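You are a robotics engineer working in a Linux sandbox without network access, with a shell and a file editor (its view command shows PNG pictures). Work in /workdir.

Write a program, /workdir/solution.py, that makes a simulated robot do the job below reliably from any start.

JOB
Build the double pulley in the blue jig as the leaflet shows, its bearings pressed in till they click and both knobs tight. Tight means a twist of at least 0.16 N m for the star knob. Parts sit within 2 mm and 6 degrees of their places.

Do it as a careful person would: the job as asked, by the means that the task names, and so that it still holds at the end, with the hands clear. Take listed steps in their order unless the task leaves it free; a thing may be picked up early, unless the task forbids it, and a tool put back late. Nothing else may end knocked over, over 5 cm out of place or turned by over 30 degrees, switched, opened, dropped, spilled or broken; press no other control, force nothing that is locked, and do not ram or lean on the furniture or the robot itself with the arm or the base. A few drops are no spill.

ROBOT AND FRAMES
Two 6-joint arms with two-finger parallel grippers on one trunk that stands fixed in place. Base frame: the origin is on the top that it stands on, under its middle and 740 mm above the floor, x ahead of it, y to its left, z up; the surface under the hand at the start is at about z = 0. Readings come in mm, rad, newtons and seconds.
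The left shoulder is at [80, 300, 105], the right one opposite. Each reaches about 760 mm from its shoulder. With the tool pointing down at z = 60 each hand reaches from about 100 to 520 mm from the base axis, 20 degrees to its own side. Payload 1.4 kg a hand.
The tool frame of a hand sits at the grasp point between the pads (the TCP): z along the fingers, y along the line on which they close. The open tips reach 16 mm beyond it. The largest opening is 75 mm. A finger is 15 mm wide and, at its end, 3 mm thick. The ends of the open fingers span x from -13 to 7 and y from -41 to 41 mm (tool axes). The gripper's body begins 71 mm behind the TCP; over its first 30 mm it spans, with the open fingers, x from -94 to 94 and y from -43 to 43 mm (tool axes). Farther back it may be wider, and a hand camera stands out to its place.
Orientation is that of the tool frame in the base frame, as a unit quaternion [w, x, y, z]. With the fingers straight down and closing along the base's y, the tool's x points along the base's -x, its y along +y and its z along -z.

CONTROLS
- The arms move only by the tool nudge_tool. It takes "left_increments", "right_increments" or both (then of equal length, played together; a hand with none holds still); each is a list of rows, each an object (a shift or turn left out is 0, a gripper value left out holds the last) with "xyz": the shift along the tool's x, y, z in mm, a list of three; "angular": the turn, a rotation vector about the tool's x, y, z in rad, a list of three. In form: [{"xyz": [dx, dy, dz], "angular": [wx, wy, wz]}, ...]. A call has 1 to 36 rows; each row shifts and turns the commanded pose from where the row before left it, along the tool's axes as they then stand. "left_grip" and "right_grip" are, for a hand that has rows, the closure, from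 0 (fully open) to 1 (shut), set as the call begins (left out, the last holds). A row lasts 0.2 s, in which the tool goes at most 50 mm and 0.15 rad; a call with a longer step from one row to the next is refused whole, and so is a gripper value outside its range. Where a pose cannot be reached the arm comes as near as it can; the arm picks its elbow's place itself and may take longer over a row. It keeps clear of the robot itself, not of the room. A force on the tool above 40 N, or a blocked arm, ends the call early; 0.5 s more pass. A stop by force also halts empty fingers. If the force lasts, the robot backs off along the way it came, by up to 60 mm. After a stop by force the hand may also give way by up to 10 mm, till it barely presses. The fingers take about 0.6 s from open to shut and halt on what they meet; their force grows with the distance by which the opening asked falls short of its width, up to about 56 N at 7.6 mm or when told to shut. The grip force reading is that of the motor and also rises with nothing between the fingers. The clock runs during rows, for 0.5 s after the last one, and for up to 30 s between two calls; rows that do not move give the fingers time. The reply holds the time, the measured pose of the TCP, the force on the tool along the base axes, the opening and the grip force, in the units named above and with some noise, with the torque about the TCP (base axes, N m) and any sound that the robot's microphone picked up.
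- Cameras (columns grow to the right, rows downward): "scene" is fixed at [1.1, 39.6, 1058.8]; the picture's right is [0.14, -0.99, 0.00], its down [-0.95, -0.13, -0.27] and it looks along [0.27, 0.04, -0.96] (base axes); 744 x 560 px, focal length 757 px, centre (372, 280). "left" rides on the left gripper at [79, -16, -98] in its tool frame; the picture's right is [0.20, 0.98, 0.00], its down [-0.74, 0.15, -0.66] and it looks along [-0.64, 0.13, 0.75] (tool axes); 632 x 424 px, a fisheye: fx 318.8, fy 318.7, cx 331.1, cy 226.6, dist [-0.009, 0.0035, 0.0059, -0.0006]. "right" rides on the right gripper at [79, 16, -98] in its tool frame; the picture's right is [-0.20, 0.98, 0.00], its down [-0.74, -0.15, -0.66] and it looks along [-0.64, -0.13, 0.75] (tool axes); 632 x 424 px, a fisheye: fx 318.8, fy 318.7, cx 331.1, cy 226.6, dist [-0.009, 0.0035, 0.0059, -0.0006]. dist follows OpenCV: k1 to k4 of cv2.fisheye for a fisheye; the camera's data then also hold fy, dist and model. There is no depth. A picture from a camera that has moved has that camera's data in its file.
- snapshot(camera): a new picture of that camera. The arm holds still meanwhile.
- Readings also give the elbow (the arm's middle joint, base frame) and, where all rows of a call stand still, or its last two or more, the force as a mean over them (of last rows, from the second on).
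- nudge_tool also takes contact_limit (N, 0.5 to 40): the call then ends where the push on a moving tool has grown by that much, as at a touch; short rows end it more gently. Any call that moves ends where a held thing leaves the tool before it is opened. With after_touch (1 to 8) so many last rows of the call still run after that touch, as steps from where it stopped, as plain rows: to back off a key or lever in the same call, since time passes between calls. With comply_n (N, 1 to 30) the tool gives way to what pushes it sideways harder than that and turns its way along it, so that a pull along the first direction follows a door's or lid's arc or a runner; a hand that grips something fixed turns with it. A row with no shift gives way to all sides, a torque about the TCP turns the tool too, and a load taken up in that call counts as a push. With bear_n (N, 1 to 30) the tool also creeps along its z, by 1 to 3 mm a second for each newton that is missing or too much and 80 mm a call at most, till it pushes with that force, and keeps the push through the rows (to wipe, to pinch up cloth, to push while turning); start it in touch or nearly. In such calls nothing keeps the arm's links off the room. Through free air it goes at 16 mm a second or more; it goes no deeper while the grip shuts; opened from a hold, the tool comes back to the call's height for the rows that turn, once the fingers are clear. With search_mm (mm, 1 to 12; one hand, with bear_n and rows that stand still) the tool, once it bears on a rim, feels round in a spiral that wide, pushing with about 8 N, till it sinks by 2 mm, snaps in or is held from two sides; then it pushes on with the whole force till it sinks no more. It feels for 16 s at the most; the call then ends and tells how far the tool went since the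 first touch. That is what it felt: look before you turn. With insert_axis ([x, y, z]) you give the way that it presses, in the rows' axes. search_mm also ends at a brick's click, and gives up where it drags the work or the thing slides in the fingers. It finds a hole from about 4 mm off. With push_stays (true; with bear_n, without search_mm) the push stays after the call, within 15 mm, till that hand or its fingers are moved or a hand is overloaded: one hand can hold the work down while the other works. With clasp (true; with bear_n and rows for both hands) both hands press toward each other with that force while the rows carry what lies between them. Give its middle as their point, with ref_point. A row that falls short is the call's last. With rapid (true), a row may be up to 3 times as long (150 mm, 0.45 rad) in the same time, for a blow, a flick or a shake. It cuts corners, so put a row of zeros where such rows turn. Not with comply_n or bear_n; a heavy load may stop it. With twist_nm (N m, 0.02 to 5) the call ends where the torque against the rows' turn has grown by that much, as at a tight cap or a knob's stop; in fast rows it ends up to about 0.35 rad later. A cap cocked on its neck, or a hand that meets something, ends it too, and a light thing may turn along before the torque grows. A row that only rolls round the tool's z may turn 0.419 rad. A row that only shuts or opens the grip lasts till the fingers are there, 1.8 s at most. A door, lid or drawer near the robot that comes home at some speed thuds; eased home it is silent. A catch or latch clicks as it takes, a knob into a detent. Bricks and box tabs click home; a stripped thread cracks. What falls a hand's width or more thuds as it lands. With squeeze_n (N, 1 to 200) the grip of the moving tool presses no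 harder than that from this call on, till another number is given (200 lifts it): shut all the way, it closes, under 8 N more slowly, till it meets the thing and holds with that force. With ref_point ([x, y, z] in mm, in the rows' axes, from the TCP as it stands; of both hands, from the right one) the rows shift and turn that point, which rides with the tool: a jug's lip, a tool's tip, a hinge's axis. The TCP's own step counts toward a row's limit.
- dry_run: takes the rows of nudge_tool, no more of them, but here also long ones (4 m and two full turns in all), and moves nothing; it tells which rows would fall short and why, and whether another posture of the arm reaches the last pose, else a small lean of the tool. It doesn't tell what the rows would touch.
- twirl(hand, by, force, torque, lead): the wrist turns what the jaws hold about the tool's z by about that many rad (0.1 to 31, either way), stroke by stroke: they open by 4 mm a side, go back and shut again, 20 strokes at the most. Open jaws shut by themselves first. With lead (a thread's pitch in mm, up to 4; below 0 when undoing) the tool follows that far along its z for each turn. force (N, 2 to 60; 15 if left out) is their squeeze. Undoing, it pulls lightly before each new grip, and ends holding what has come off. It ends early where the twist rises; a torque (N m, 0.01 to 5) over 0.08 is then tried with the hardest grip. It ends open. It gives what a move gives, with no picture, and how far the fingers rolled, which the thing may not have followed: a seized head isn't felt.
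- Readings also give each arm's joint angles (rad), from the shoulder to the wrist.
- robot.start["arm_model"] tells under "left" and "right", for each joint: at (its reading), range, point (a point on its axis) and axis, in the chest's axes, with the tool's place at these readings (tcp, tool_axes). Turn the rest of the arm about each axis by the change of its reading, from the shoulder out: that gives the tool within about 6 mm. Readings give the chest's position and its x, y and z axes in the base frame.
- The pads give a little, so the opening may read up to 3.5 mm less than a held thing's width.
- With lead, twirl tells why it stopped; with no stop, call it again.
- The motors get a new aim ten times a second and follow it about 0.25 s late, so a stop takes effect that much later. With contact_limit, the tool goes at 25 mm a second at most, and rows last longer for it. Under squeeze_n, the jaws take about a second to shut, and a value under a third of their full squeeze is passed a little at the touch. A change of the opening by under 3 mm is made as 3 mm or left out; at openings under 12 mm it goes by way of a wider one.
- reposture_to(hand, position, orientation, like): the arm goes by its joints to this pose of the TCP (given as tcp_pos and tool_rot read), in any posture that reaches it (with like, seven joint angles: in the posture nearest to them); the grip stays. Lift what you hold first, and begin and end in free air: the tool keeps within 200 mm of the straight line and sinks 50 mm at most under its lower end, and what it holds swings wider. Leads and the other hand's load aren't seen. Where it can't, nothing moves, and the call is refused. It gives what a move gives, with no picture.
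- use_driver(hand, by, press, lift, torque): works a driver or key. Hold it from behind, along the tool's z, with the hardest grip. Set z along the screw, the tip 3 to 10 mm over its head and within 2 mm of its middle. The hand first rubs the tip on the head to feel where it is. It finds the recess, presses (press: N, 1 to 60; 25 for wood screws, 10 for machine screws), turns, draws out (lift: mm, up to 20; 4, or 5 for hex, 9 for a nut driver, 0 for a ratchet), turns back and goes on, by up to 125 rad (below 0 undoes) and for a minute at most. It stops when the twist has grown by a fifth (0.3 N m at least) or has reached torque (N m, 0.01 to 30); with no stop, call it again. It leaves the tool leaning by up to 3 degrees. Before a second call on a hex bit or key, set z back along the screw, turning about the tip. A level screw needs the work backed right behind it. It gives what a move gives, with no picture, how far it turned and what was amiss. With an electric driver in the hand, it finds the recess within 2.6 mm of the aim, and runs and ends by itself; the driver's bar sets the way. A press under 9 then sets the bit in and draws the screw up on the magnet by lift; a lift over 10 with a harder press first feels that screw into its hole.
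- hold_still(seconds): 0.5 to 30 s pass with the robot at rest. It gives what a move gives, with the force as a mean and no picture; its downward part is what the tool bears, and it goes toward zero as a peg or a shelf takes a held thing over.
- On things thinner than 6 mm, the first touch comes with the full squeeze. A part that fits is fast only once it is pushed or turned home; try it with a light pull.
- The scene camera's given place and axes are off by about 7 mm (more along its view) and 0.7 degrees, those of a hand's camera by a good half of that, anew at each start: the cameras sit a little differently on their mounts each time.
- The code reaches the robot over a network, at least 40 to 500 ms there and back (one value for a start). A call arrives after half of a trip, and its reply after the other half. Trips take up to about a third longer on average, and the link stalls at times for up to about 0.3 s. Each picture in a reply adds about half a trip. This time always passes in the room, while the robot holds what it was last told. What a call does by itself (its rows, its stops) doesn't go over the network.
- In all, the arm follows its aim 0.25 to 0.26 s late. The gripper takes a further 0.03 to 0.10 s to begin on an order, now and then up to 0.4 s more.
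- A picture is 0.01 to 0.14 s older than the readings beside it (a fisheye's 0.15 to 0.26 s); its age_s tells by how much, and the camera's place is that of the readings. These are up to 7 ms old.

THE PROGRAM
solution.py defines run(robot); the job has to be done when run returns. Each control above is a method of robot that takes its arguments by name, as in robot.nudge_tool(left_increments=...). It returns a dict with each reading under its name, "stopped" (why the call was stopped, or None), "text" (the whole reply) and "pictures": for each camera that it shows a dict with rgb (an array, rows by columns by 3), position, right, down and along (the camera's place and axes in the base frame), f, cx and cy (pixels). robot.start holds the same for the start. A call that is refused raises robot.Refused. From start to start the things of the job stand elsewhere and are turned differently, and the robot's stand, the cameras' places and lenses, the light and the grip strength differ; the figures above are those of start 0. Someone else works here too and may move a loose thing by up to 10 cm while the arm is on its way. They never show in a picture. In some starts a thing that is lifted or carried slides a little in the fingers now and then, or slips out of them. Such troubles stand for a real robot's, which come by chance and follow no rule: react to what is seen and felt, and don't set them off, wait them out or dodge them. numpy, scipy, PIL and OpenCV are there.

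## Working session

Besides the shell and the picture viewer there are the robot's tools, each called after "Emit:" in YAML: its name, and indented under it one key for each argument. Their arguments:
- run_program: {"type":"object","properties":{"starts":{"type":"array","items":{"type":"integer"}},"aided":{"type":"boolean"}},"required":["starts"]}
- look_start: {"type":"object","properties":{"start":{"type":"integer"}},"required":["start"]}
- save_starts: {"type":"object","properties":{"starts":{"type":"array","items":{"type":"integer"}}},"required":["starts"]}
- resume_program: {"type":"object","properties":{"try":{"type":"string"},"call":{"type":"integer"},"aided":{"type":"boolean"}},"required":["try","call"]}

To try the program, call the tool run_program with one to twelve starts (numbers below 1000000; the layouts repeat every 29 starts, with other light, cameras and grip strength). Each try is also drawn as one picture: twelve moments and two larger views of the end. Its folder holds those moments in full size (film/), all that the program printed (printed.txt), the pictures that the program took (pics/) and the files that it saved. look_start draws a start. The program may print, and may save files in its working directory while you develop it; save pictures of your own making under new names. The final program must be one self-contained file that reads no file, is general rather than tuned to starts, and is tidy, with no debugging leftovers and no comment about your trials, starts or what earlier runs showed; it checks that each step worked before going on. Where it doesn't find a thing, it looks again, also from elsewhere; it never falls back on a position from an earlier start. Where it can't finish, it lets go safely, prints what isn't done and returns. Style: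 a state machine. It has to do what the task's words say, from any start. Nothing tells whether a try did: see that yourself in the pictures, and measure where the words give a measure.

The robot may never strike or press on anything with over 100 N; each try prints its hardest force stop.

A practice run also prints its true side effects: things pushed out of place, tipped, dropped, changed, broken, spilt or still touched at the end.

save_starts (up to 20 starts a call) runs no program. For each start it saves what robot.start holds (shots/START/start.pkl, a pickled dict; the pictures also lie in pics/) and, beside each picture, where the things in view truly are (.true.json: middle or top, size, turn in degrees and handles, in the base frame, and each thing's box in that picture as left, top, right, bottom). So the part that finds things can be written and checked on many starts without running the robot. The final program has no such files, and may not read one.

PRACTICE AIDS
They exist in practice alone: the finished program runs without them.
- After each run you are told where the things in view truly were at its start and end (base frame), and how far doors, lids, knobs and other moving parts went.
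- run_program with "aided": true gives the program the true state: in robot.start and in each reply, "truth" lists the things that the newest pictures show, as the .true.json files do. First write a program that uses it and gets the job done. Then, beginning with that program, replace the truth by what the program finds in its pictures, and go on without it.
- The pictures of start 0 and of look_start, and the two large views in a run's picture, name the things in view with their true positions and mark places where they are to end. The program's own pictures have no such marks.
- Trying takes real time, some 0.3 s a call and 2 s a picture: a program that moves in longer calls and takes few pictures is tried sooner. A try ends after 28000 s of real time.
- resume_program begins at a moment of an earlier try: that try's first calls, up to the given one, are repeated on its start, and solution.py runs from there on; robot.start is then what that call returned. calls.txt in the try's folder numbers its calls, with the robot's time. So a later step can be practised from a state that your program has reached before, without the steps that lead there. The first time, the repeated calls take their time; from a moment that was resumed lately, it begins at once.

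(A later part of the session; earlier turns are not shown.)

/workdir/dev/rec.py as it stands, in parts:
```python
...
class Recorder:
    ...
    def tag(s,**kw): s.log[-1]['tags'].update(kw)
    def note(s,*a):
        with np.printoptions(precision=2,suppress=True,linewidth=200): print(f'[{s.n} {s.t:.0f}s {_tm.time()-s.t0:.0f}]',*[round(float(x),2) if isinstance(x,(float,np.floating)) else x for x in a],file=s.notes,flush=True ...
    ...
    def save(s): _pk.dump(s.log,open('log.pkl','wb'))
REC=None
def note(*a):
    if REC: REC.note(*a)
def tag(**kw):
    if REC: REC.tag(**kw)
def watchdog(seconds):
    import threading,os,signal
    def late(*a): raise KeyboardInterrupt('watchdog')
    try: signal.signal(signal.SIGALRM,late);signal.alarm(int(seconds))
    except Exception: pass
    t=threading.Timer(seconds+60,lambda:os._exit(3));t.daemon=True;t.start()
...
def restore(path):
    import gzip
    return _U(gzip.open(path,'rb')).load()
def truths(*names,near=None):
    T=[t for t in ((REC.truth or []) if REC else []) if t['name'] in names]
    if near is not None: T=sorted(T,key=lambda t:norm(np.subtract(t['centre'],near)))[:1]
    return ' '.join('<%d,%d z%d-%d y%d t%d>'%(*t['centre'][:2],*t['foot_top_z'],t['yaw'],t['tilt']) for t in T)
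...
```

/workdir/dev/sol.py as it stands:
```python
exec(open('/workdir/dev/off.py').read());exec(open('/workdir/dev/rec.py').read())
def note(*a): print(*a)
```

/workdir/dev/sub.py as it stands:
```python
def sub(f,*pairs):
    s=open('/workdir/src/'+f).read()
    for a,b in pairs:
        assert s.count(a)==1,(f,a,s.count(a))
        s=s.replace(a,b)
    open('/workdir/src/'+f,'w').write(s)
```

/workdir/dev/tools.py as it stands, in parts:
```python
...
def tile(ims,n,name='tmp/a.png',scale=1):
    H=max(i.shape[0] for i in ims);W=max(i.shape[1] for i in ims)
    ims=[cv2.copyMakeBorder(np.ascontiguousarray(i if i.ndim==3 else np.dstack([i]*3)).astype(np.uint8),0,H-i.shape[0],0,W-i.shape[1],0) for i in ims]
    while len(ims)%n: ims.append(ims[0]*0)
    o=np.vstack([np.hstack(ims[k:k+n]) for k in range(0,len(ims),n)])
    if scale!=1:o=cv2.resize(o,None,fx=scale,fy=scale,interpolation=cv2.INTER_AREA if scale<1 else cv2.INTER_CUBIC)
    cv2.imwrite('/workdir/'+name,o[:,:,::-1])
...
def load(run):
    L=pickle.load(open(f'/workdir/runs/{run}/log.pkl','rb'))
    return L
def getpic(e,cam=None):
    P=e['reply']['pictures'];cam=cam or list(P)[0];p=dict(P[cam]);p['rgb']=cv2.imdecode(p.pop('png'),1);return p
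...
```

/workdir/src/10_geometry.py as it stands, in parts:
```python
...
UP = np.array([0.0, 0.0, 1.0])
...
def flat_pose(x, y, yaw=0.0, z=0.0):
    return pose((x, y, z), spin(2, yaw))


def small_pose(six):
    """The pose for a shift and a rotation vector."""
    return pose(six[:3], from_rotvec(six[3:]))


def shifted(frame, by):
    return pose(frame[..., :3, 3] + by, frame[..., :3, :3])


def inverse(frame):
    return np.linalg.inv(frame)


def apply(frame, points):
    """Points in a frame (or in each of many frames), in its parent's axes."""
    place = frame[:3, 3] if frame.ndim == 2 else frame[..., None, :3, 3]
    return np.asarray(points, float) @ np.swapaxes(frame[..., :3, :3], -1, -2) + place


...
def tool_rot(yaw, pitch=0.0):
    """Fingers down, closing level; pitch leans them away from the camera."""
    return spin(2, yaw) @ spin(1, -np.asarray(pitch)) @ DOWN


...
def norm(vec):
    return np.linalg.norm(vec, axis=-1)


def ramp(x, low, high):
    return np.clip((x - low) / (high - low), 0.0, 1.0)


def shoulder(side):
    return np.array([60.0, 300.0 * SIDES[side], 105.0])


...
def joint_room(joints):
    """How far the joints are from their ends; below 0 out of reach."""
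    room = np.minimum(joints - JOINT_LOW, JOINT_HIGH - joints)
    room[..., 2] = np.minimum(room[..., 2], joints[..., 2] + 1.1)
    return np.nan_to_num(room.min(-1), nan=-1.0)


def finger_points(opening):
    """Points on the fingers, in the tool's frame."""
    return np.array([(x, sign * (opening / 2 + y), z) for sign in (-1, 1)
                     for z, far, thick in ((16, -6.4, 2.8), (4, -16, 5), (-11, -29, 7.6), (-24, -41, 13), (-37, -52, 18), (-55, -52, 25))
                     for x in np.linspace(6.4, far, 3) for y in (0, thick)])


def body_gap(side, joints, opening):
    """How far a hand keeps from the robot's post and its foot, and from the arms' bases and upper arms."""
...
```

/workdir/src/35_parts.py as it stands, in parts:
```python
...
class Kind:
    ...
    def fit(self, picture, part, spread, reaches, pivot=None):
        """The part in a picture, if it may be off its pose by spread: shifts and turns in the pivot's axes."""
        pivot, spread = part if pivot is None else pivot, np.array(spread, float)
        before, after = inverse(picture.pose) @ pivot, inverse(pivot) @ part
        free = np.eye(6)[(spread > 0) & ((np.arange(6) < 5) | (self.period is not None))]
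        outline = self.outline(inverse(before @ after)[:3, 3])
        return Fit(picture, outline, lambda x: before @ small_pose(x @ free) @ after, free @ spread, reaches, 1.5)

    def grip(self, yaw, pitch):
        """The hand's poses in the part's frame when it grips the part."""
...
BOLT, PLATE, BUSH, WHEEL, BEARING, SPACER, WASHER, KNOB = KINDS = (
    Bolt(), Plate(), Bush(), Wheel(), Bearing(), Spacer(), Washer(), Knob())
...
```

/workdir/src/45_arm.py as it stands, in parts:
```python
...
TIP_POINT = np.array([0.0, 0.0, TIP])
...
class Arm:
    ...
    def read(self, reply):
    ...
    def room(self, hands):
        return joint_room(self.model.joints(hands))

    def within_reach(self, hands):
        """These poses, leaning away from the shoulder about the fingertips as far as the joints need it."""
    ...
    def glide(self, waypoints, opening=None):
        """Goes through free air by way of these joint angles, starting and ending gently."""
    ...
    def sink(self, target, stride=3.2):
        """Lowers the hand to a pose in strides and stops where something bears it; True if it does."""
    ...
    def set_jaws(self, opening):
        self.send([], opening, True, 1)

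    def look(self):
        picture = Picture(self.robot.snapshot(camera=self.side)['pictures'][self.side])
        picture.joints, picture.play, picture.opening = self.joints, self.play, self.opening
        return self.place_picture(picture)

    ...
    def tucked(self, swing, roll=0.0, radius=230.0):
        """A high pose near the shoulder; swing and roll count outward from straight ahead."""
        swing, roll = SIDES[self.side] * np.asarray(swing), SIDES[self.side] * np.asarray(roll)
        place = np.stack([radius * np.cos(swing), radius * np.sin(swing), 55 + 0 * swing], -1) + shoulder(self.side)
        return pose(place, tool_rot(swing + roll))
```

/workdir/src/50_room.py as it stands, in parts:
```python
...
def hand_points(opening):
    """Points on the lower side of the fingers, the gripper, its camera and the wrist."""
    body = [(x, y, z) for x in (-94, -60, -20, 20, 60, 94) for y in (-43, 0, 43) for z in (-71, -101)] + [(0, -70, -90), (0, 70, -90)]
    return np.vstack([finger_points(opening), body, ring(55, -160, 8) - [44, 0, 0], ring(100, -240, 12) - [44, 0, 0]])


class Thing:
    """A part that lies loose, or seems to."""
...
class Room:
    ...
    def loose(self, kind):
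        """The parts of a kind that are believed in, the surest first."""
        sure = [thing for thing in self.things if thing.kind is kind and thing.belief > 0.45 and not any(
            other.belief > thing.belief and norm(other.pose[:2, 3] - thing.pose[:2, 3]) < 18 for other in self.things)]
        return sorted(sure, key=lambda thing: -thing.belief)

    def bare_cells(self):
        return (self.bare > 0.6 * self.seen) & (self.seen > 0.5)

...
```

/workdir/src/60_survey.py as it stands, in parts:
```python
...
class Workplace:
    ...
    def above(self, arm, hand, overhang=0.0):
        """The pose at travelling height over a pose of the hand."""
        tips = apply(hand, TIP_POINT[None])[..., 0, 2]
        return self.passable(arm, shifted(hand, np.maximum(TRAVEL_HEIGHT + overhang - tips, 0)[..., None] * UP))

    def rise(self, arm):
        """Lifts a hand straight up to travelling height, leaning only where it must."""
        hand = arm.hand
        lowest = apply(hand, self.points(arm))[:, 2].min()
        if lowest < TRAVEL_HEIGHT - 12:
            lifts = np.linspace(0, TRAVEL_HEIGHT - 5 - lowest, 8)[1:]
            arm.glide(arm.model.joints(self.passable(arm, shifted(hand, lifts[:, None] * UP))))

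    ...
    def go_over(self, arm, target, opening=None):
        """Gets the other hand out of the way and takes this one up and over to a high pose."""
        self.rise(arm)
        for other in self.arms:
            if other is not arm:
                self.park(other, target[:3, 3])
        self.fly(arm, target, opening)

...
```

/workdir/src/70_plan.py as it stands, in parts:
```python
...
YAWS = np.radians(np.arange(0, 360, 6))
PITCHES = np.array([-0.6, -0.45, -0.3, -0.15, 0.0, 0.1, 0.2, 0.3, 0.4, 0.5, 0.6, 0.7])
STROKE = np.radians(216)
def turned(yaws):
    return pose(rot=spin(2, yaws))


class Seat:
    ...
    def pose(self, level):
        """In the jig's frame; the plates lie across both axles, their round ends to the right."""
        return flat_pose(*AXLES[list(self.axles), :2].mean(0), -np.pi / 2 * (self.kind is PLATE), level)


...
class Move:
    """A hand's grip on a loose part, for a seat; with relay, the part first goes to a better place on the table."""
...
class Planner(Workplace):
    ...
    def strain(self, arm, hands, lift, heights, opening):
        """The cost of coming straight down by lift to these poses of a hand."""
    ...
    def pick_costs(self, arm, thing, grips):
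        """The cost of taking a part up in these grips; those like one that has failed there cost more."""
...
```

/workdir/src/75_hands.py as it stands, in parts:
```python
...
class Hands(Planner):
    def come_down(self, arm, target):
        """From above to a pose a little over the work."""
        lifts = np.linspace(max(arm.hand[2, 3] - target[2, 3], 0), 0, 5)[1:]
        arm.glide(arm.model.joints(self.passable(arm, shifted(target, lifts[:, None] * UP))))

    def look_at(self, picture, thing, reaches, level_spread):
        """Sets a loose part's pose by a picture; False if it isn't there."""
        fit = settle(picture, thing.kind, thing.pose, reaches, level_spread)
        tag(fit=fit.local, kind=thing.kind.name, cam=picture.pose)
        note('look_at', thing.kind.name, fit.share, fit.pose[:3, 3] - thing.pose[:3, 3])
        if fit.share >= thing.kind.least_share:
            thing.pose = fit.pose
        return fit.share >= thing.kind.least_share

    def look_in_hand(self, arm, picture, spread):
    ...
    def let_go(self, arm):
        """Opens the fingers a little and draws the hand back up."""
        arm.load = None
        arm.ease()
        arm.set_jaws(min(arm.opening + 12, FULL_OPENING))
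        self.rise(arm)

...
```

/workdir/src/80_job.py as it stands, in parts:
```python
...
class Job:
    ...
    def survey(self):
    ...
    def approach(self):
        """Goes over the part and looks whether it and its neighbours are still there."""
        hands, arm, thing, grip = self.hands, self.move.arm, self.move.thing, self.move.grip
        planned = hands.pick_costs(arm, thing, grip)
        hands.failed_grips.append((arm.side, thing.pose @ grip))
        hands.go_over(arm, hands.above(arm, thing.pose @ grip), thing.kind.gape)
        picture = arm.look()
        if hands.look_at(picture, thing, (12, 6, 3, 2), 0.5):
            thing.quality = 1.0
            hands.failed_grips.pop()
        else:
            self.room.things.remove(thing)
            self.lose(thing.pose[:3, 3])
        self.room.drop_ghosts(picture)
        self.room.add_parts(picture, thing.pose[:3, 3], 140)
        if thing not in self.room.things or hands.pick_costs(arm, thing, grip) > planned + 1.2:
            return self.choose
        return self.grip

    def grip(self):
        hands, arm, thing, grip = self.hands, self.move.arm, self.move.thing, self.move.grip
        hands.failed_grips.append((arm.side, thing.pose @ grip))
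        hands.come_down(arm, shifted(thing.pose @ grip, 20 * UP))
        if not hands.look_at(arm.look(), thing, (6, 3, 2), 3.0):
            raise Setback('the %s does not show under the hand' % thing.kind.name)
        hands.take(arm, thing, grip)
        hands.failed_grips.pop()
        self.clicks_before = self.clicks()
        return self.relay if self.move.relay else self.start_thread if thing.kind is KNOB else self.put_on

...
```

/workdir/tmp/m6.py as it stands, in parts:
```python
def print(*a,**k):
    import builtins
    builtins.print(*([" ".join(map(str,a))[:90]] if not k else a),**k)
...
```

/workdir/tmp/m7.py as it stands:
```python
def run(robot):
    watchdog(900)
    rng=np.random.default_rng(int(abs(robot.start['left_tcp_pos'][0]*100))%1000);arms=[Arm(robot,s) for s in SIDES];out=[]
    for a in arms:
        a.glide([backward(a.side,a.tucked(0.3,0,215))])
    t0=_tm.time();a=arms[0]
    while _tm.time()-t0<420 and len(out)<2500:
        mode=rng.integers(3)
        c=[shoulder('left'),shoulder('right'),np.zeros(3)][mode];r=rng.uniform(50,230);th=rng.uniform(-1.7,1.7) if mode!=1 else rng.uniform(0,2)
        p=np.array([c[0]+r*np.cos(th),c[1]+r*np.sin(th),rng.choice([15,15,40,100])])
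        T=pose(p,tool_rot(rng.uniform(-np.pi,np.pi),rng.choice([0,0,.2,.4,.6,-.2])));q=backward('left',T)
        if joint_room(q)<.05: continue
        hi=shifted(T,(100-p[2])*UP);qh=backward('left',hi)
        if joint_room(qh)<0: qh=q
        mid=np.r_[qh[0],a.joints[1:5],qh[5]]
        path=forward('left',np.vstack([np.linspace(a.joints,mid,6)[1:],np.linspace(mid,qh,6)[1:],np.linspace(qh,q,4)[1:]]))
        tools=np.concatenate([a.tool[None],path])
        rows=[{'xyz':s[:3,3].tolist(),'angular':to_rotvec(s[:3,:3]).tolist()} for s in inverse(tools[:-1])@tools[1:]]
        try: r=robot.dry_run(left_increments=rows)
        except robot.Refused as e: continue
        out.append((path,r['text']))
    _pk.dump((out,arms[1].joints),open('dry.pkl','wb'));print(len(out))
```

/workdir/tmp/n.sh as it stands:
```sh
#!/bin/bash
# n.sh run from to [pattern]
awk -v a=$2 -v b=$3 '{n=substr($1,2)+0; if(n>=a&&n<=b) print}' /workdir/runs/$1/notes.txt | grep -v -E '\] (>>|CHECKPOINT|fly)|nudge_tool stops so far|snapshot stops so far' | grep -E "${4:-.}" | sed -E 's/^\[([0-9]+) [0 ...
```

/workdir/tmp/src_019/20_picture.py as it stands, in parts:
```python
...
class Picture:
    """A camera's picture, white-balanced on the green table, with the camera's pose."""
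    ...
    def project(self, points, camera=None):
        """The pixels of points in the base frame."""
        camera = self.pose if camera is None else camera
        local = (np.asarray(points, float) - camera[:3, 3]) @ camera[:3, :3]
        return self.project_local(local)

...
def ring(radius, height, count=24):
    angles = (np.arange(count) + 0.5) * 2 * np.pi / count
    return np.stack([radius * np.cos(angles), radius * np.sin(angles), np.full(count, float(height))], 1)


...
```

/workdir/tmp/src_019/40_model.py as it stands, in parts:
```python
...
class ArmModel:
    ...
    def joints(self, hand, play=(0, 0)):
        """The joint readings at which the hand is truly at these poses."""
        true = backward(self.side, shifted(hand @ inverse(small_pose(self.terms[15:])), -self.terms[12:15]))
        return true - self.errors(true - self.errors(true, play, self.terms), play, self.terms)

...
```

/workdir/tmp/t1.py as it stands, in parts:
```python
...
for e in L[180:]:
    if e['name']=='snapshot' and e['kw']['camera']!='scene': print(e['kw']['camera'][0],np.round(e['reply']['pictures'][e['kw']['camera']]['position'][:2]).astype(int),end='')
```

View /workdir/tmp/a.png

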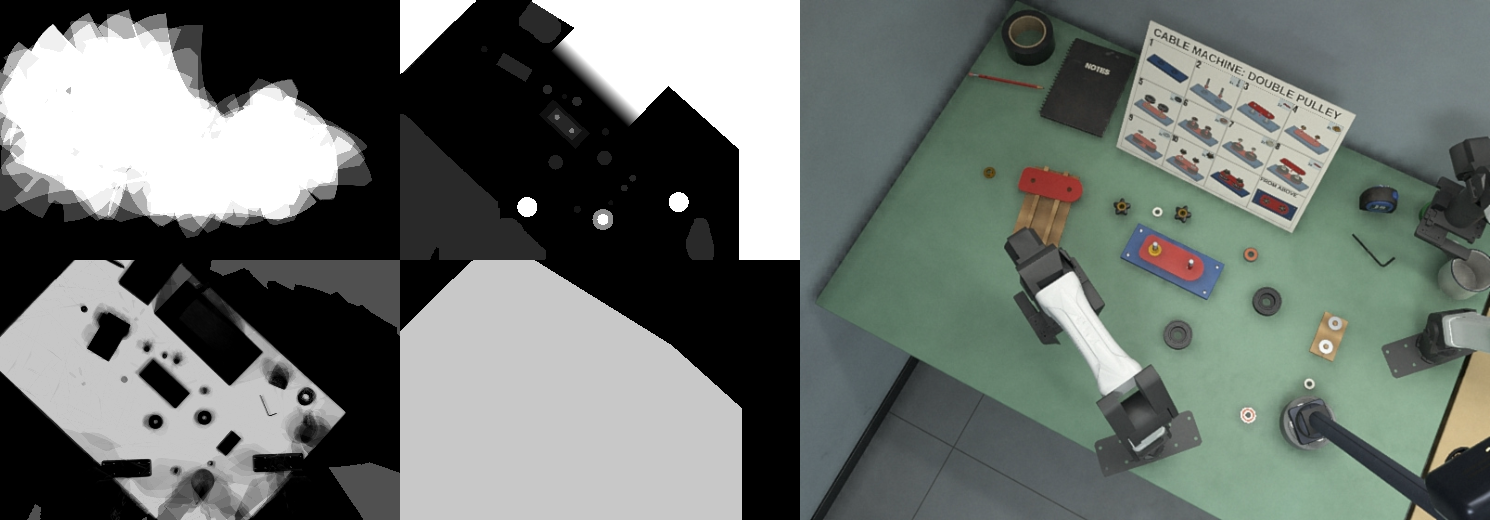

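```bash
cd /workdir && cat > tmp/t2.py <<'E'
exec(open('/workdir/dev/sol.py').read())
job=restore('runs/023_start89/ck_180.pkl');h=job.hands;arm=h.arms[0];t=job.room.loose(BUSH)[0];print(t.pose[:3,3])
for p in (.5,.6,.7,.8,.85,.9,1.):
    G=t.pose@BUSH.grip(YAWS,p+0*YAWS);out=[]
    for lift in (0,20,35):
        q=arm.model.joints(shifted(G,lift*UP));r=joint_room(q);k=r.argmax();out.append((round(r[k],2),q[k].round(2)[1:4]))
    H=G[k];print(p,out,apply(H,[[94,0,-71],[94,0,-101],[84,0,-118]])[:,2].round())
seen=pickle.load(open('tmp/seen.pkl','rb'));done=set()
print(sorted({(int(np.hypot(x-60,abs(y)-300))//3*3,l,k.split()[-1]) for (l,k,x,y) in seen if np.hypot(x-60,abs(y)-300)>520},reverse=True))
E
python3 tmp/t2.py
```

```text
[681.   460.26   0.  ]
0.5 [(np.float64(-1.0), array([nan, nan, nan])), (np.float64(-1.0), array([nan, nan, nan])), (np.float64(-1.0), array([nan, nan, nan]))] [39. 65. 85.]
0.6 [(np.float64(-1.0), array([nan, nan, nan])), (np.float64(-1.0), array([nan, nan, nan])), (np.float64(-1.0), array([nan, nan, nan]))] [27. 52. 72.]
0.7 [(np.float64(-1.0), array([nan, nan, nan])), (np.float64(-1.0), array([nan, nan, nan])), (np.float64(-1.0), array([nan, nan, nan]))] [15. 38. 57.]
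0.8 [(np.float64(0.29), array([ 1.08, -0.81, -1.1 ])), (np.float64(0.2), array([ 1.08, -0.9 , -1.02])), (np.float64(0.11), array([ 1.1 , -0.99, -0.94]))] [ 3. 23. 42.]
0.85 [(np.float64(0.45), array([ 1.01, -0.65, -1.24])), (np.float64(0.39), array([ 1.  , -0.71, -1.17])), (np.float64(0.33), array([ 1.  , -0.77, -1.11]))] [-4. 16. 35.]
0.9 [(np.float64(0.57), array([ 0.96, -0.53, -1.37])), (np.float64(0.52), array([ 0.95, -0.58, -1.3 ])), (np.float64(0.48), array([ 0.94, -0.62, -1.25]))] [-10.   9.  27.]
1.0 [(np.float64(0.77), array([ 0.9 , -0.33, -1.6 ])), (np.float64(0.73), array([ 0.87, -0.37, -1.54])), (np.float64(0.7), array([ 0.85, -0.4 , -1.49]))] [-22.  -6.  12.]
[(657, 2, 'bush'), (594, 2, 'bolt'), (564, 2, 'plate'), (546, 7, 'bearing'), (543, 7, 'bearing')]
```

```bash
cd /workdir && grep -l "slipped" runs/*/notes.txt runs/*/printed.txt 2>/dev/null | sort -u | head -20; for f in $(grep -l "slipped" runs/*/notes.txt); do echo == $f; grep -B7 -A3 -m2 "slipped" $f | grep -E "gripped|slipped|DROP|robot:" | cut -c1-210; done; ls runs | wc -l
```

```text
runs/019_start44/notes.txt
runs/019_start44/printed.txt
runs/019_start51/notes.txt
runs/019_start51/printed.txt
runs/021_start70/notes.txt
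runs/021_start70/printed.txt
== runs/019_start44/notes.txt
[515 625s 888] gripped 35.4
[517 627s 890]   robot: nudge_tool stopped in row 5 (left hand): the held thing left the tool
[517 627s 890] SETBACK the star knob slipped out of the left hand
[519 628s 892] DROP star knob [155.77 217.18  89.71] <242,299 z0-21 y54 t0> <409,-196 z0-21 y-15 t0>
[597 772s 1649] gripped 35.2
[599 774s 1652]   robot: nudge_tool stopped in row 5 (right hand): the held thing left the tool
[599 774s 1652] SETBACK the star knob slipped out of the right hand
[601 775s 1654] DROP star knob [ 397.81 -203.76   90.81] <329,165 z53-74 y-19 t0> <377,-175 z0-21 y156 t180>
== runs/019_start51/notes.txt
[191 244s 302]   robot: nudge_tool stopped in row 5 (left hand): the held thing left the tool
[191 244s 302] SETBACK the flanged bush slipped out of the left hand
[194 247s 304] DROP flanged bush [432.2   96.88  14.92] <435,98 z0-9 y-60 t0> <328,164 z19-28 y-126 t0>
[430 508s 713]   robot: nudge_tool stops so far: 1, the hardest at 46 N
[431 510s 715]   robot: nudge_tool stops so far: 1, the hardest at 46 N
[431 510s 715] gripped 28.6
[433 512s 717]   robot: nudge_tool stops so far: 1, the hardest at 46 N | stopped in row 5 (left hand): the held thing left the tool
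[433 512s 717] SETBACK the ball bearing slipped out of the left hand
== runs/021_start70/notes.txt
[443 514s 655] gripped 55.4
[446 519s 662]   robot: nudge_tool stopped in row 11 (left hand): the held thing left the tool
[446 519s 662] SETBACK the side plate slipped out of the left hand 
[446 519s 662] DROP side plate [363.06 135.    87.65] <327,75 z16-19 y-90 t0> <401,186 z0-3 y-87 t0>
55
```

```bash
cd /workdir && cat > tmp/t3.py <<'E'
exec(open('/workdir/dev/sol.py').read())
tot=0
for f in sorted(glob.glob('runs/0[0-2]*/log.pkl')):
    r=f.split('/')[1]
    if r<'008' or r.startswith('022'): continue
    try: L=load(r)
    except Exception: continue
    g=None;n=0;out=[]
    for i,e in enumerate(L):
        if not isinstance(e,dict) or e['name']!='nudge_tool': continue
        s='left' if 'left_increments' in e['kw'] else 'right';R=e['reply']
        if e['kw'].get(s+'_grip')==1.0 and len(e['kw'][s+'_increments'])==1: g=(e['n'],R['t'],np.array(R[s+'_tcp_pos']),R[s+'_gripper_width']);n+=1
        if 'left the tool' in R['text'] and g:
            out.append((e['n']-g[0],round(R['t']-g[1],1),round(g[3],1),R['text'].split('stopped in row ')[1][:2],len(e['kw'][s+'_increments']),(np.array(R[s+'_tcp_pos'])-g[2]).round().tolist()))
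    tot+=n
    if out: print(r,n,out)
print(tot)
E
python3 tmp/t3.py
```

```text
008_start7 5 [(1, 2.0, 25.2, '3 ', 5, [0.0, -1.0, 48.0])]
019_start44 17 [(2, 1.6, 35.4, '5 ', 5, [2.0, -0.0, 80.0]), (2, 2.1, 35.2, '5 ', 5, [-1.0, 0.0, 85.0])]
019_start51 10 [(8, 14.9, 14.1, '5 ', 5, [103.0, -406.0, 12.0]), (2, 1.8, 28.6, '5 ', 5, [0.0, 2.0, 81.0])]
021_start70 12 [(3, 4.9, 55.4, '11', 14, [51.0, -319.0, 74.0])]
326
```

```bash
cd /workdir && cp -r src tmp/src_023 && cat > tmp/e1.py <<'E'
exec(open('dev/sub.py').read())
sub('70_plan.py',('0.5, 0.6, 0.7])','0.5, 0.6, 0.7, 0.8])'),('PITCHES = np.array([-0.6,','PITCHES = np.array([-0.7, -0.6,'))
sub('50_room.py',('''    body = [(x, y, z) for x in (-94, -60, -20, 20, 60, 94) for y in (-43, 0, 43) for z in (-71, -101)] + [(0, -70, -90), (0, 70, -90)]
    return np.vstack([finger_points(opening), body, ring(55''','''    body = [(x, y, z) for x, front in ((-94, -71), (-60, -71), (-20, -71), (20, -71), (60, -78), (94, -84))
            for y in (-43, 0, 43) for z in (front, -101)] + [(0, -70, -90), (0, 70, -90)]
    return np.vstack([finger_points(opening), body, ring(55'''))
sub('75_hands.py',('''    def look_at(self, picture, thing, reaches, level_spread):
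        """Sets a loose part's pose by a picture; False if it isn't there."""''','''    def look_at(self, picture, thing, reaches, level_spread, least_share):
        """Sets a loose part's pose by a picture; False if it isn't there."""'''),
('''        if fit.share >= thing.kind.least_share:
            thing.pose = fit.pose
        return fit.share >= thing.kind.least_share
''','''        if fit.share >= least_share:
            thing.pose = fit.pose
        return fit.share >= least_share
'''))
sub('80_job.py',('(12, 6, 3, 2), 0.5):','(12, 6, 3, 2), 0.5, thing.kind.least_share):'),('(6, 3, 2), 3.0):','(6, 3, 2), 3.0, 0.4):'))
E
python3 tmp/e1.py && cat > tmp/m9.py <<'E'
TIPPINGS = np.arange(-1.3, 1.31, 0.05)
def tipping(corners,axis,within,width,held):
    hands = pose(rot=tool_rot(0.0, TIPPINGS))
    parts = hands @ held[..., None, :, :]
    touch = -apply(parts, corners)[..., 2].min(-1)
    points=hand_points(width+12)
    height = np.maximum(touch, (np.where(points[:,2]<-60,8,1)-apply(hands, points)[..., 2]).max(-1))
    tilt = np.arccos(np.clip(parts[..., 2, :3] @ axis, -1, 1))
    return height, 6*np.maximum(tilt-within,0)+tilt+(height-touch)/25, tilt, height-touch
def shots(h,arm,kind,place):
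    """pictures round the landing place; truth only aims the camera"""
    try:
        h.rise(arm);h.go_over(arm,arm.within_reach(arm.tucked(0.3)),75)
        REC.snapshot(camera='scene');T=[t for t in REC.truth if t['name']==kind.name];off=h.room.jig[:3,3]*0
        known=[t.pose[:3,3] for t in h.room.things if t.kind is kind]
        T=[t for t in T if all(norm(np.subtract(t['centre'],k)[:2])>32 for k in known)] or T
        t=min(T,key=lambda t:norm(np.subtract(t['centre'],place)[:2])) if T else None
        if t and norm(np.subtract(t['centre'],place)[:2])<250: place=np.array(t['centre'])*[1,1,0]
        place=np.array(place)*[1,1,0]
        for tips,pitches in ((150,(0,.2)),(88,(0,.3,-.4)),(40,(0,.5,-.45,.7))):
            p=RNG.choice(pitches);G=pose(place+(tips+16)*UP+np.r_[RNG.normal(0,tips/6,2),0],tool_rot(YAWS,p))
            c=h.strain(arm,G,5,h.room.heights(),60)+RNG.random(60)*.3
            if c.min()>3: continue
            G=G[c.argmin()];h.go_over(arm,h.above(arm,G),60)
            if tips<80: h.come_down(arm,G)
            pic=arm.look();tag(fallen=kind.name,cam=pic.pose,place=place,mount=arm.model.mount,opening=arm.opening)
        note('LANDED',kind.name,place,truths(kind.name,near=place))
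        th=Thing(kind,flat_pose(*place[:2]));h.room.built.append(th)
    except (Setback,ValueError,REC.Refused) as e: note('shots failed',e)
def run(robot):
    global REC,RNG
    watchdog(3000);robot=REC=Recorder(robot);RNG=np.random.default_rng(int(abs(robot.start['left_tcp_pos'][0]*10)))
    try:
        job=Job(robot);job.survey();h=job.hands;room=job.room
        seats={s[0].kind:s[0] for s in job.steps}
        for kind in (KNOB,BUSH,BOLT,WHEEL,BEARING,SPACER,WASHER,PLATE):
          for k,thing in enumerate(room.loose(kind)[:2]):
            arm=None
            try:
                grips,own=h.grips(kind);flip=k==0 and kind not in (PLATE,WASHER)
                corners=np.vstack([ring(kind.radius,0,12),ring(kind.radius,kind.height,12)]) if kind is not BOLT else np.vstack([ring(10,0,6),ring(5,51,6)])
                axis,within=(-UP,{KNOB:1.57,BUSH:1.1,WHEEL:1.15,BOLT:1.7}.get(kind,1.57))
                if flip: own=own*.2+tipping(corners,axis,within,kind.width,inverse(grips))[1].min(-1)
                C=np.array([own+h.pick_costs(a,thing,grips) for a in h.arms]);i=np.unravel_index(C.argmin(),C.shape);arm=h.arms[i[0]]
                job.move=Move(C.min(),arm,thing,grips[i[1:]],seats[kind],True);note('DO',kind.name,flip,C.min(),PITCHES[i[1]])
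                if job.approach()!=job.grip: continue
                job.grip();h.rise(arm)
                if flip:
                    height,cost,tilt,drop=tipping(corners,axis,within,kind.width,arm.load.pose);js=np.argsort(cost)[:3]
                    heights=room.heights();clear=room.bare_cells()&~heights.any(0)
                    space=cv2.distanceTransform(clear.astype(np.uint8),cv2.DIST_L2,5)[::5,::5]*4;cells=room.cells[::5,::5]
                    rank=(ramp(-space,-60,-20)*3+norm(cells-shoulder(arm.side)[:2])/600+10*(cells[...,0]<130)).ravel();ch=np.argsort(rank)[:80]
                    G=pose(np.column_stack([cells.reshape(-1,2)[ch],0*ch]))[:,None,None]@turned(YAWS[::4])[:,None]@pose(height[js,None]*UP,tool_rot(0.0,TIPPINGS[js]))
                    c=h.strain(arm,G,30,heights,kind.width+12)+rank[ch][:,None,None]+cost[js];j=np.unravel_index(c.argmin(),c.shape);G=G[j];j=js[j[2]]
                    note('TIP',c.min(),TIPPINGS[j],'tilt',tilt[j],'drop',drop[j],G[:3,3],arm.model.joints(G))
                    h.go_over(arm,h.above(arm,G,20));h.come_down(arm,shifted(G,12*UP));arm.sink(shifted(G,-3*UP));place=apply(arm.hand,TIP_POINT);h.let_go(arm)
                else:
                    amount=.25 if kind is PLATE else .6 if kind is WASHER else 1.0
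                    for _ in range(30):
                        G=shifted(arm.hand,np.r_[RNG.normal(0,14,2),5])@small_pose(np.r_[0,0,0,RNG.uniform(-1,1,3)*[amount/2,amount,.5]])
                        if arm.room(G)>.05 and body_gap(arm.side,arm.model.joints(G),60)>20 and apply(G,h.points(arm))[:,2].min()>65: arm.glide([arm.model.joints(G)]);break
                    place=apply(arm.hand,TIP_POINT);arm.load=None;arm.set_jaws(75)
                shots(h,arm,kind,place)
            except (Setback,ValueError,robot.Refused) as e:
                note('SETBACK',e,_tb.format_exc() if isinstance(e,ValueError) else '')
                try:
                    if arm: h.let_go(arm)
                except Setback: pass
    except BaseException: print(_tb.format_exc()[-400:])
    robot.save()
E
python3 build.py tmp/m9.py
```

```text
(no output)
```

Emit:
run_program:
  starts: [87,92]
  aided: true

```text
start 87: the program ran to its end; ended at 681 s after 442 calls; force stops 0; side effects: none; picture: runs/024_start87/film.png
truly, at the start (base frame, mm): side plate middle [230.0, 337.0, 18.0], turned -96.0 degrees; side plate middle [320.0, 328.0, 18.0], turned -96.0 degrees; axle bolt middle [249.0, 55.0, 26.0], turned -92.0 degrees; flanged bush middle [433.0, 69.0, 5.0], turned 40.0 degrees; pulley wheel middle [149.0, -153.0, 8.0], turned 150.0 degrees; spacer middle [341.0, -191.0, 4.0], turned 0.0 degrees; washer middle [294.0, -293.0, 17.0], turned -104.0 degrees; axle bolt middle [204.0, 12.0, 26.0], turned 99.0 degrees; flanged bush middle [441.0, 179.0, 5.0], turned 34.0 degrees; pulley wheel middle [433.0, -302.0, 8.0], turned 25.0 degrees; spacer middle [200.0, -82.0, 4.0], turned 4.0 degrees; washer middle [344.0, -306.0, 17.0], turned -104.0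 degrees; ball bearing middle [257.0, -6.0, 5.0], turned -35.0 degrees; star knob middle [209.0, 121.0, 11.0], turned -172.0 degrees; ball bearing middle [399.0, -145.0, 5.0], turned 36.0 degrees; star knob middle [407.0, -29.0, 11.0], turned -101.0 degrees
truly, at the end (base frame, mm):

start 92: the program ran to its end; ended at 740 s after 406 calls; force stops 0; side effects: none; picture: runs/024_start92/film.png
truly, at the start (base frame, mm): side plate middle [295.0, 577.0, 18.0], turned -79.0 degrees; side plate middle [383.0, 594.0, 18.0], turned -79.0 degrees; axle bolt middle [115.0, 474.0, 26.0], turned -169.0 degrees; flanged bush middle [313.0, 466.0, 5.0], turned -30.0 degrees; pulley wheel middle [180.0, -82.0, 8.0], turned -87.0 degrees; spacer middle [298.0, -68.0, 4.0], turned 19.0 degrees; washer middle [303.0, -133.0, 17.0], turned -104.0 degrees; flanged bush middle [422.0, 419.0, 5.0], turned -22.0 degrees; pulley wheel middle [82.0, 112.0, 8.0], turned -37.0 degrees; spacer middle [412.0, -112.0, 4.0], turned -135.0 degrees; washer middle [353.0, -146.0, 17.0], turned -104.0 degrees; ball bearing middle [317.0, -6.0, 5.0], turned 140.0 degrees; star knob middle [264.0, 288.0, 11.0], turned 9.0 degrees; ball bearing middle [297.0, 86.0, 5.0], turned -95.0 degrees; star knob middle [228.0, 212.0, 11.0], turned 170.0 degrees; enamel mug middle [568.0, -305.0, 40.0], turned 50.0 degrees
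truly, at the end (base frame, mm):
```

```bash
cd /workdir && for r in 87 92; do echo == $r; W=135 tmp/n.sh 024_start$r 0 900 'DO|TIP|LANDED|SETBACK|failed' ; done
```

```text
== 87
40 DO star knob True 2.3 -0.7
53 TIP 2.1 0.8 tilt 1.5 drop 0.0 [220. 500. 25.4] [1.2 -0.2 1.0 -1.1 -0.8 -1.1]
72 LANDED star knob [221. 497. 0.] <221,497 z-5-41 y94 t90>
72 DO star knob False 0.0 0.1
92 LANDED star knob [470. -13. 0.] <470,-13 z0-21 y-171 t0>
92 DO flanged bush True 4.2 0.8
105 TIP 4.2 -1.2 tilt 1.1 drop 54.0 [440. 440. 69.8] [-0.0 0.6 0.2 -0.8 1.1 -1.5]
117 LANDED flanged bush [423. 627. 0.] <423,627 z0-9 y2 t0>
117 DO flanged bush False 0.0 0.0
137 LANDED flanged bush [537. 271. 0.] <537,271 z0-9 y2 t0>
137 DO axle bolt True 2.1 0.7
149 TIP 2.2 -0.7 tilt 1.6 drop 0.0 [140. 180. 20.3] [-0.4 0.4 0.5 -0.3 -0.3 0.3]
167 LANDED axle bolt [137. 167. 0.] <137,167 z-8-22 y-93 t95>
167 DO axle bolt False 0.0 0.0
189 LANDED axle bolt [73. 29. 0.] <73,29 z-8-22 y86 t95>
189 DO pulley wheel True 3.3 0.8
201 TIP 3.5 -1.2 tilt 1.1 drop 44.6 [440. 300. 69.8] [-0.4 0.5 0.4 -1.0 1.1 -1.6]
218 LANDED pulley wheel [441. 321. 0.] <441,321 z43-104 y156 t115>
218 DO pulley wheel False 0.0 0.0
243 LANDED pulley wheel [433. -302. 0.] <433,-302 z0-16 y25 t0>
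243 DO ball bearing True 2.4 0.8
257 TIP 2.3 -0.7 tilt 1.5 drop 0.0 [320. 540. 21.6] [0.3 0.6 0.0 -0.3 0.6 -1.0]
274 LANDED ball bearing [310.4 549.2 0. ] <257,-6 z0-10 y-35 t0>
274 DO ball bearing False 0.0 0.0
297 LANDED ball bearing [399. -145. 0.] <399,-145 z0-10 y36 t0>
297 DO spacer True 2.4 0.8
309 TIP 2.0 -0.7 tilt 1.5 drop 2.5 [180. -440. 20.1] [-0.0 -0.2 1.2 -1.1 -0.7 1.8 ]
328 LANDED spacer [180.7 -451.6 0. ] <341,-191 z0-8 y0 t0>
328 DO spacer False 0.0 0.0
349 LANDED spacer [341. -191. 0.] <341,-191 z0-8 y0 t0>
349 DO washer False 0.0 0.0
372 LANDED washer [344. -306. 0.] <344,-306 z16-19 y-104 t0>
372 DO washer False 0.0 0.1
395 LANDED washer [294. -293. 0.] <294,-293 z16-19 y-104 t0>
395 DO side plate False 0.1 0.0
419 LANDED side plate [230. 337. 0.] <230,337 z16-19 y-96 t0>
419 DO side plate False 0.1 0.0
442 LANDED side plate [320. 328. 0.] <320,328 z16-19 y-96 t0>
== 92
43 DO star knob True 2.3 -0.7
47 SETBACK the star knob does not show under the hand 
50 DO star knob False 0.4 0.0
67 LANDED star knob [163. 222. 0.] <163,222 z0-21 y170 t0>
67 DO flanged bush True 4.3 0.8
78 TIP 4.0 -1.2 tilt 1.0 drop 61.8 [220. 420. 74.8] [-0.1 0.3 0.9 -0.4 1.0 -0.5]
93 LANDED flanged bush [224. 432. 0.] <224,432 z0-9 y-115 t0>
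93 DO flanged bush False 0.0 0.0
116 LANDED flanged bush [422. 408. 0.] <422,408 z0-9 y-10 t0>
116 DO axle bolt True 2.8 -0.6
128 TIP 2.2 0.8 tilt 1.7 drop 2.3 [160. 540. 23.1] [1.5 0.1 0.6 -0.7 -0.8 -1.5]
147 LANDED axle bolt [183. 555. 0.] <183,555 z-8-22 y-104 t95>
147 DO axle bolt False 0.0 0.0
150 DO pulley wheel True 3.3 0.8
163 TIP 3.2 -1.2 tilt 1.1 drop 37.9 [320. -260. 69.8] [1.1 0.2 0.9 -0.4 -1.0 0.8]
181 LANDED pulley wheel [227. -244. 0.] <227,-244 z0-16 y119 t180>
181 DO pulley wheel False 0.0 0.0
205 LANDED pulley wheel [185. -78. 0.] <185,-78 z0-16 y-102 t0>
205 DO ball bearing True 2.4 -0.7
217 TIP 2.2 0.8 tilt 1.5 drop 1.3 [200. 100. 23.1] [-1.4 -0.6 1.2 -1.2 0.6 0.8]
236 LANDED ball bearing [183. 107. 0.] <183,107 z-5-36 y60 t90>
236 DO ball bearing False 0.0 0.0
260 LANDED ball bearing [309. -4. 0.] <309,-4 z80-114 y160 t53>
260 DO spacer True 2.4 0.8
274 TIP 2.0 -0.7 tilt 1.5 drop 0.0 [140. 640. 18.4] [1.6 0.7 -0.1 -0.3 -0.6 1.1]
294 LANDED spacer [150.4 637.9 0. ] <298,-68 z0-8 y19 t0>
294 DO spacer False 0.0 0.0
318 LANDED spacer [412. -112. 0.] <412,-112 z0-8 y-135 t0>
318 DO washer False 0.0 0.0
341 LANDED washer [353. -146. 0.] <353,-146 z16-19 y-104 t0>
341 DO washer False 0.3 0.2
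363 LANDED washer [353. -146. 0.] <353,-146 z16-19 y-104 t0>
363 DO side plate False 0.1 0.0
385 LANDED side plate [295. 577. 0.] <295,577 z16-19 y-79 t0>
385 DO side plate False 0.1 0.0
406 LANDED side plate [383. 594. 0.] <383,594 z16-19 y-79 t0>
```

```bash
cd /workdir && cat > tmp/t4.py <<'E'
exec(open('/workdir/dev/sol.py').read())
import sys
ims=[]
for r in sys.argv[1:]:
    L=load(r);E=[e for e in L if 'fallen' in e['tags']]
    last={}
    for e in E: last.setdefault((e['tags']['fallen'],tuple(e['tags']['place'])),[]).append(e)
    for es in last.values():
        e=es[min(1,len(es)-1)];p=Picture(getpic(e));p.pose=e['tags']['cam'];c=p.project(e['tags']['place']).astype(int);h=90
        c=np.clip(c,0,[632,424]);o=cv2.copyMakeBorder(p.raw,h,h,h,h,0)[c[1]:c[1]+2*h,c[0]:c[0]+2*h].copy();cv2.putText(o,f"{e['n']} {e['tags']['fallen'].split()[-1]}",(3,14),0,.45,(255,255,255));ims.append(o)
tile(ims,8)
E
python3 tmp/t4.py 024_start87 024_start92; W=200 tmp/n.sh 024_start87 205 275 | cut -c1-170 | head -30
```

```text
218 LANDED pulley wheel [441. 321. 0.] <441,321 z43-104 y156 t115>
218 DO pulley wheel False 0.0 0.0
222 look_at pulley wheel 1.0 [1.4 -1.5 -1.6]
224 look_at pulley wheel 0.9 [-0.2 0.1 -0.6 ]
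228 grasp off [-0.3 0.1 -0.0] <433,-302 z0-16 y25 t0>
229 gripped 57.7
230 in hand 1.0 0.9 [-0.2 0.0 0.0] [-0.0 -0.1] | 0.9 [-0.1 0.0 -0.0] [-0.0 -0.4] 57.7 <433,-302 z0-16 y25 t0>
243 LANDED pulley wheel [433. -302. 0.] <433,-302 z0-16 y25 t0>
243 DO ball bearing True 2.4 0.8
247 look_at ball bearing 0.9 [0.7 -0.9 -0.0]
247 ghost spacer [233.2 57.6]
249 look_at ball bearing 0.8 [0.7 0.3 0.0]
254 grasp off [0.4 -0.5 -0.7 ] <257,-6 z0-10 y-35 t0>
255 gripped 28.3
256 in hand 0.1 0.0 [0.1 0.0 0.2] [0.0 -0. ] | 0.0 [-0.2 0.0 0.4 ] [0.0 0.0] 28.3 <257,-6 z0-10 y-35 t0>
257 TIP 2.3 -0.7 tilt 1.5 drop 0.0 [320. 540. 21.6] [0.3 0.6 0.0 -0.3 0.6 -1.0]
274 LANDED ball bearing [310.4 549.2 0. ] <257,-6 z0-10 y-35 t0>
274 DO ball bearing False 0.0 0.0
```

View /workdir/tmp/a.png

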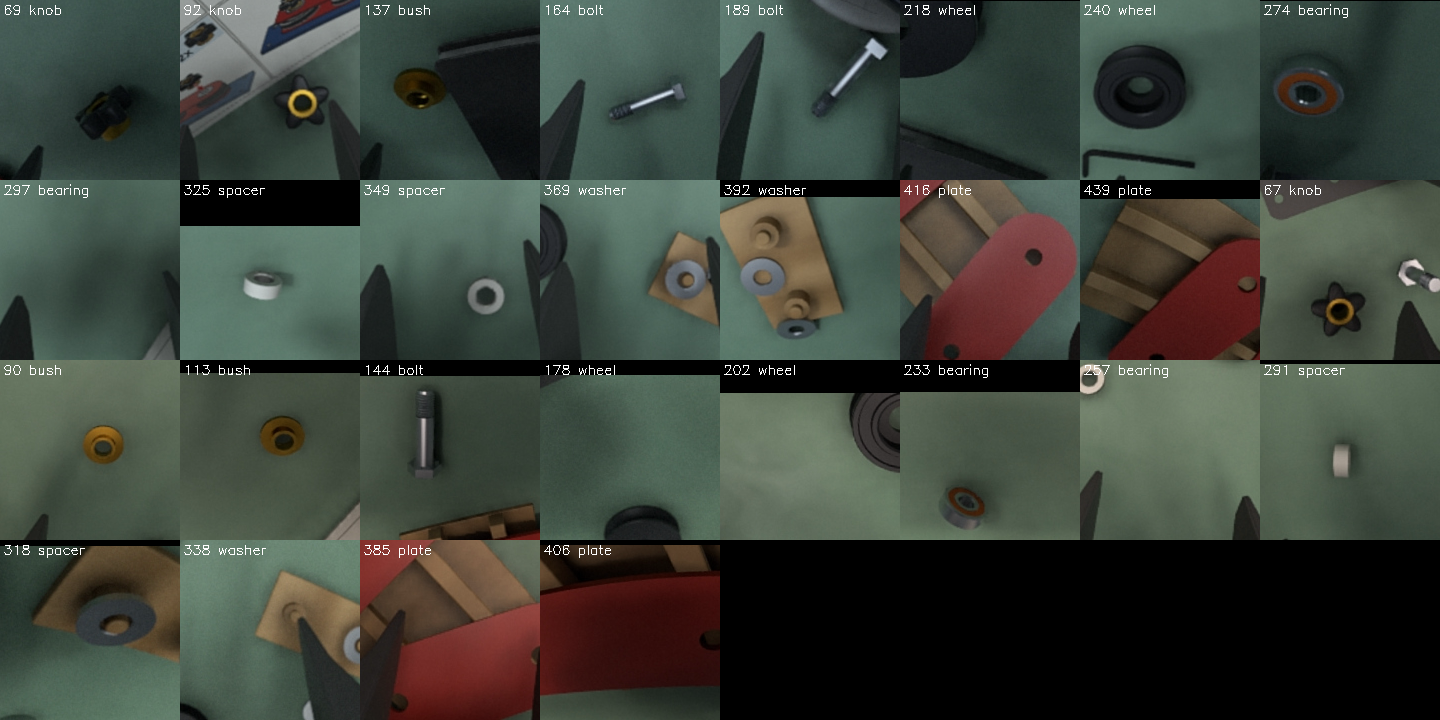

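```bash
cd /workdir && cat > tmp/t5.py <<'E'
exec(open('/workdir/dev/sol.py').read())
ims=[]
def crop(e,place,cam,h=60):
    p=Picture(getpic(e));p.pose=cam if cam is not None else p.pose;c=p.project(place).astype(int)
    if not(0<c[0]<632 and 0<c[1]<400): return
    o=cv2.copyMakeBorder(p.raw,h,h,h,h,0)[c[1]:c[1]+2*h,c[0]:c[0]+2*h];o=cv2.resize((255*(o/255)**.6).astype(np.uint8),(240,240),interpolation=cv2.INTER_CUBIC);cv2.putText(o,str(e['n']),(3,14),0,.45,(255,255,255));ims.append(o)
for r,a,b in (('024_start87',60,73),('024_start92',170,182),('024_start92',225,237),('024_start87',160,168)):
    for e in load(r):
        if 'fallen' in e['tags'] and a<=e['n']<=b: crop(e,e['tags']['place']+[0,0,10],e['tags']['cam'],85)
n=0
for e in load('019_start44'):
    if e['n']>601 and e['name']=='snapshot' and e['kw']['camera']!='scene':
        pos=np.array(e['reply']['pictures'][e['kw']['camera']]['position'])
        if norm(pos-[377,-175,0])<290 and len(ims)<18: crop(e,[377,-175,10],None,70)
tile(ims,6)
E
python3 tmp/t5.py
```

```text
(no output)
```

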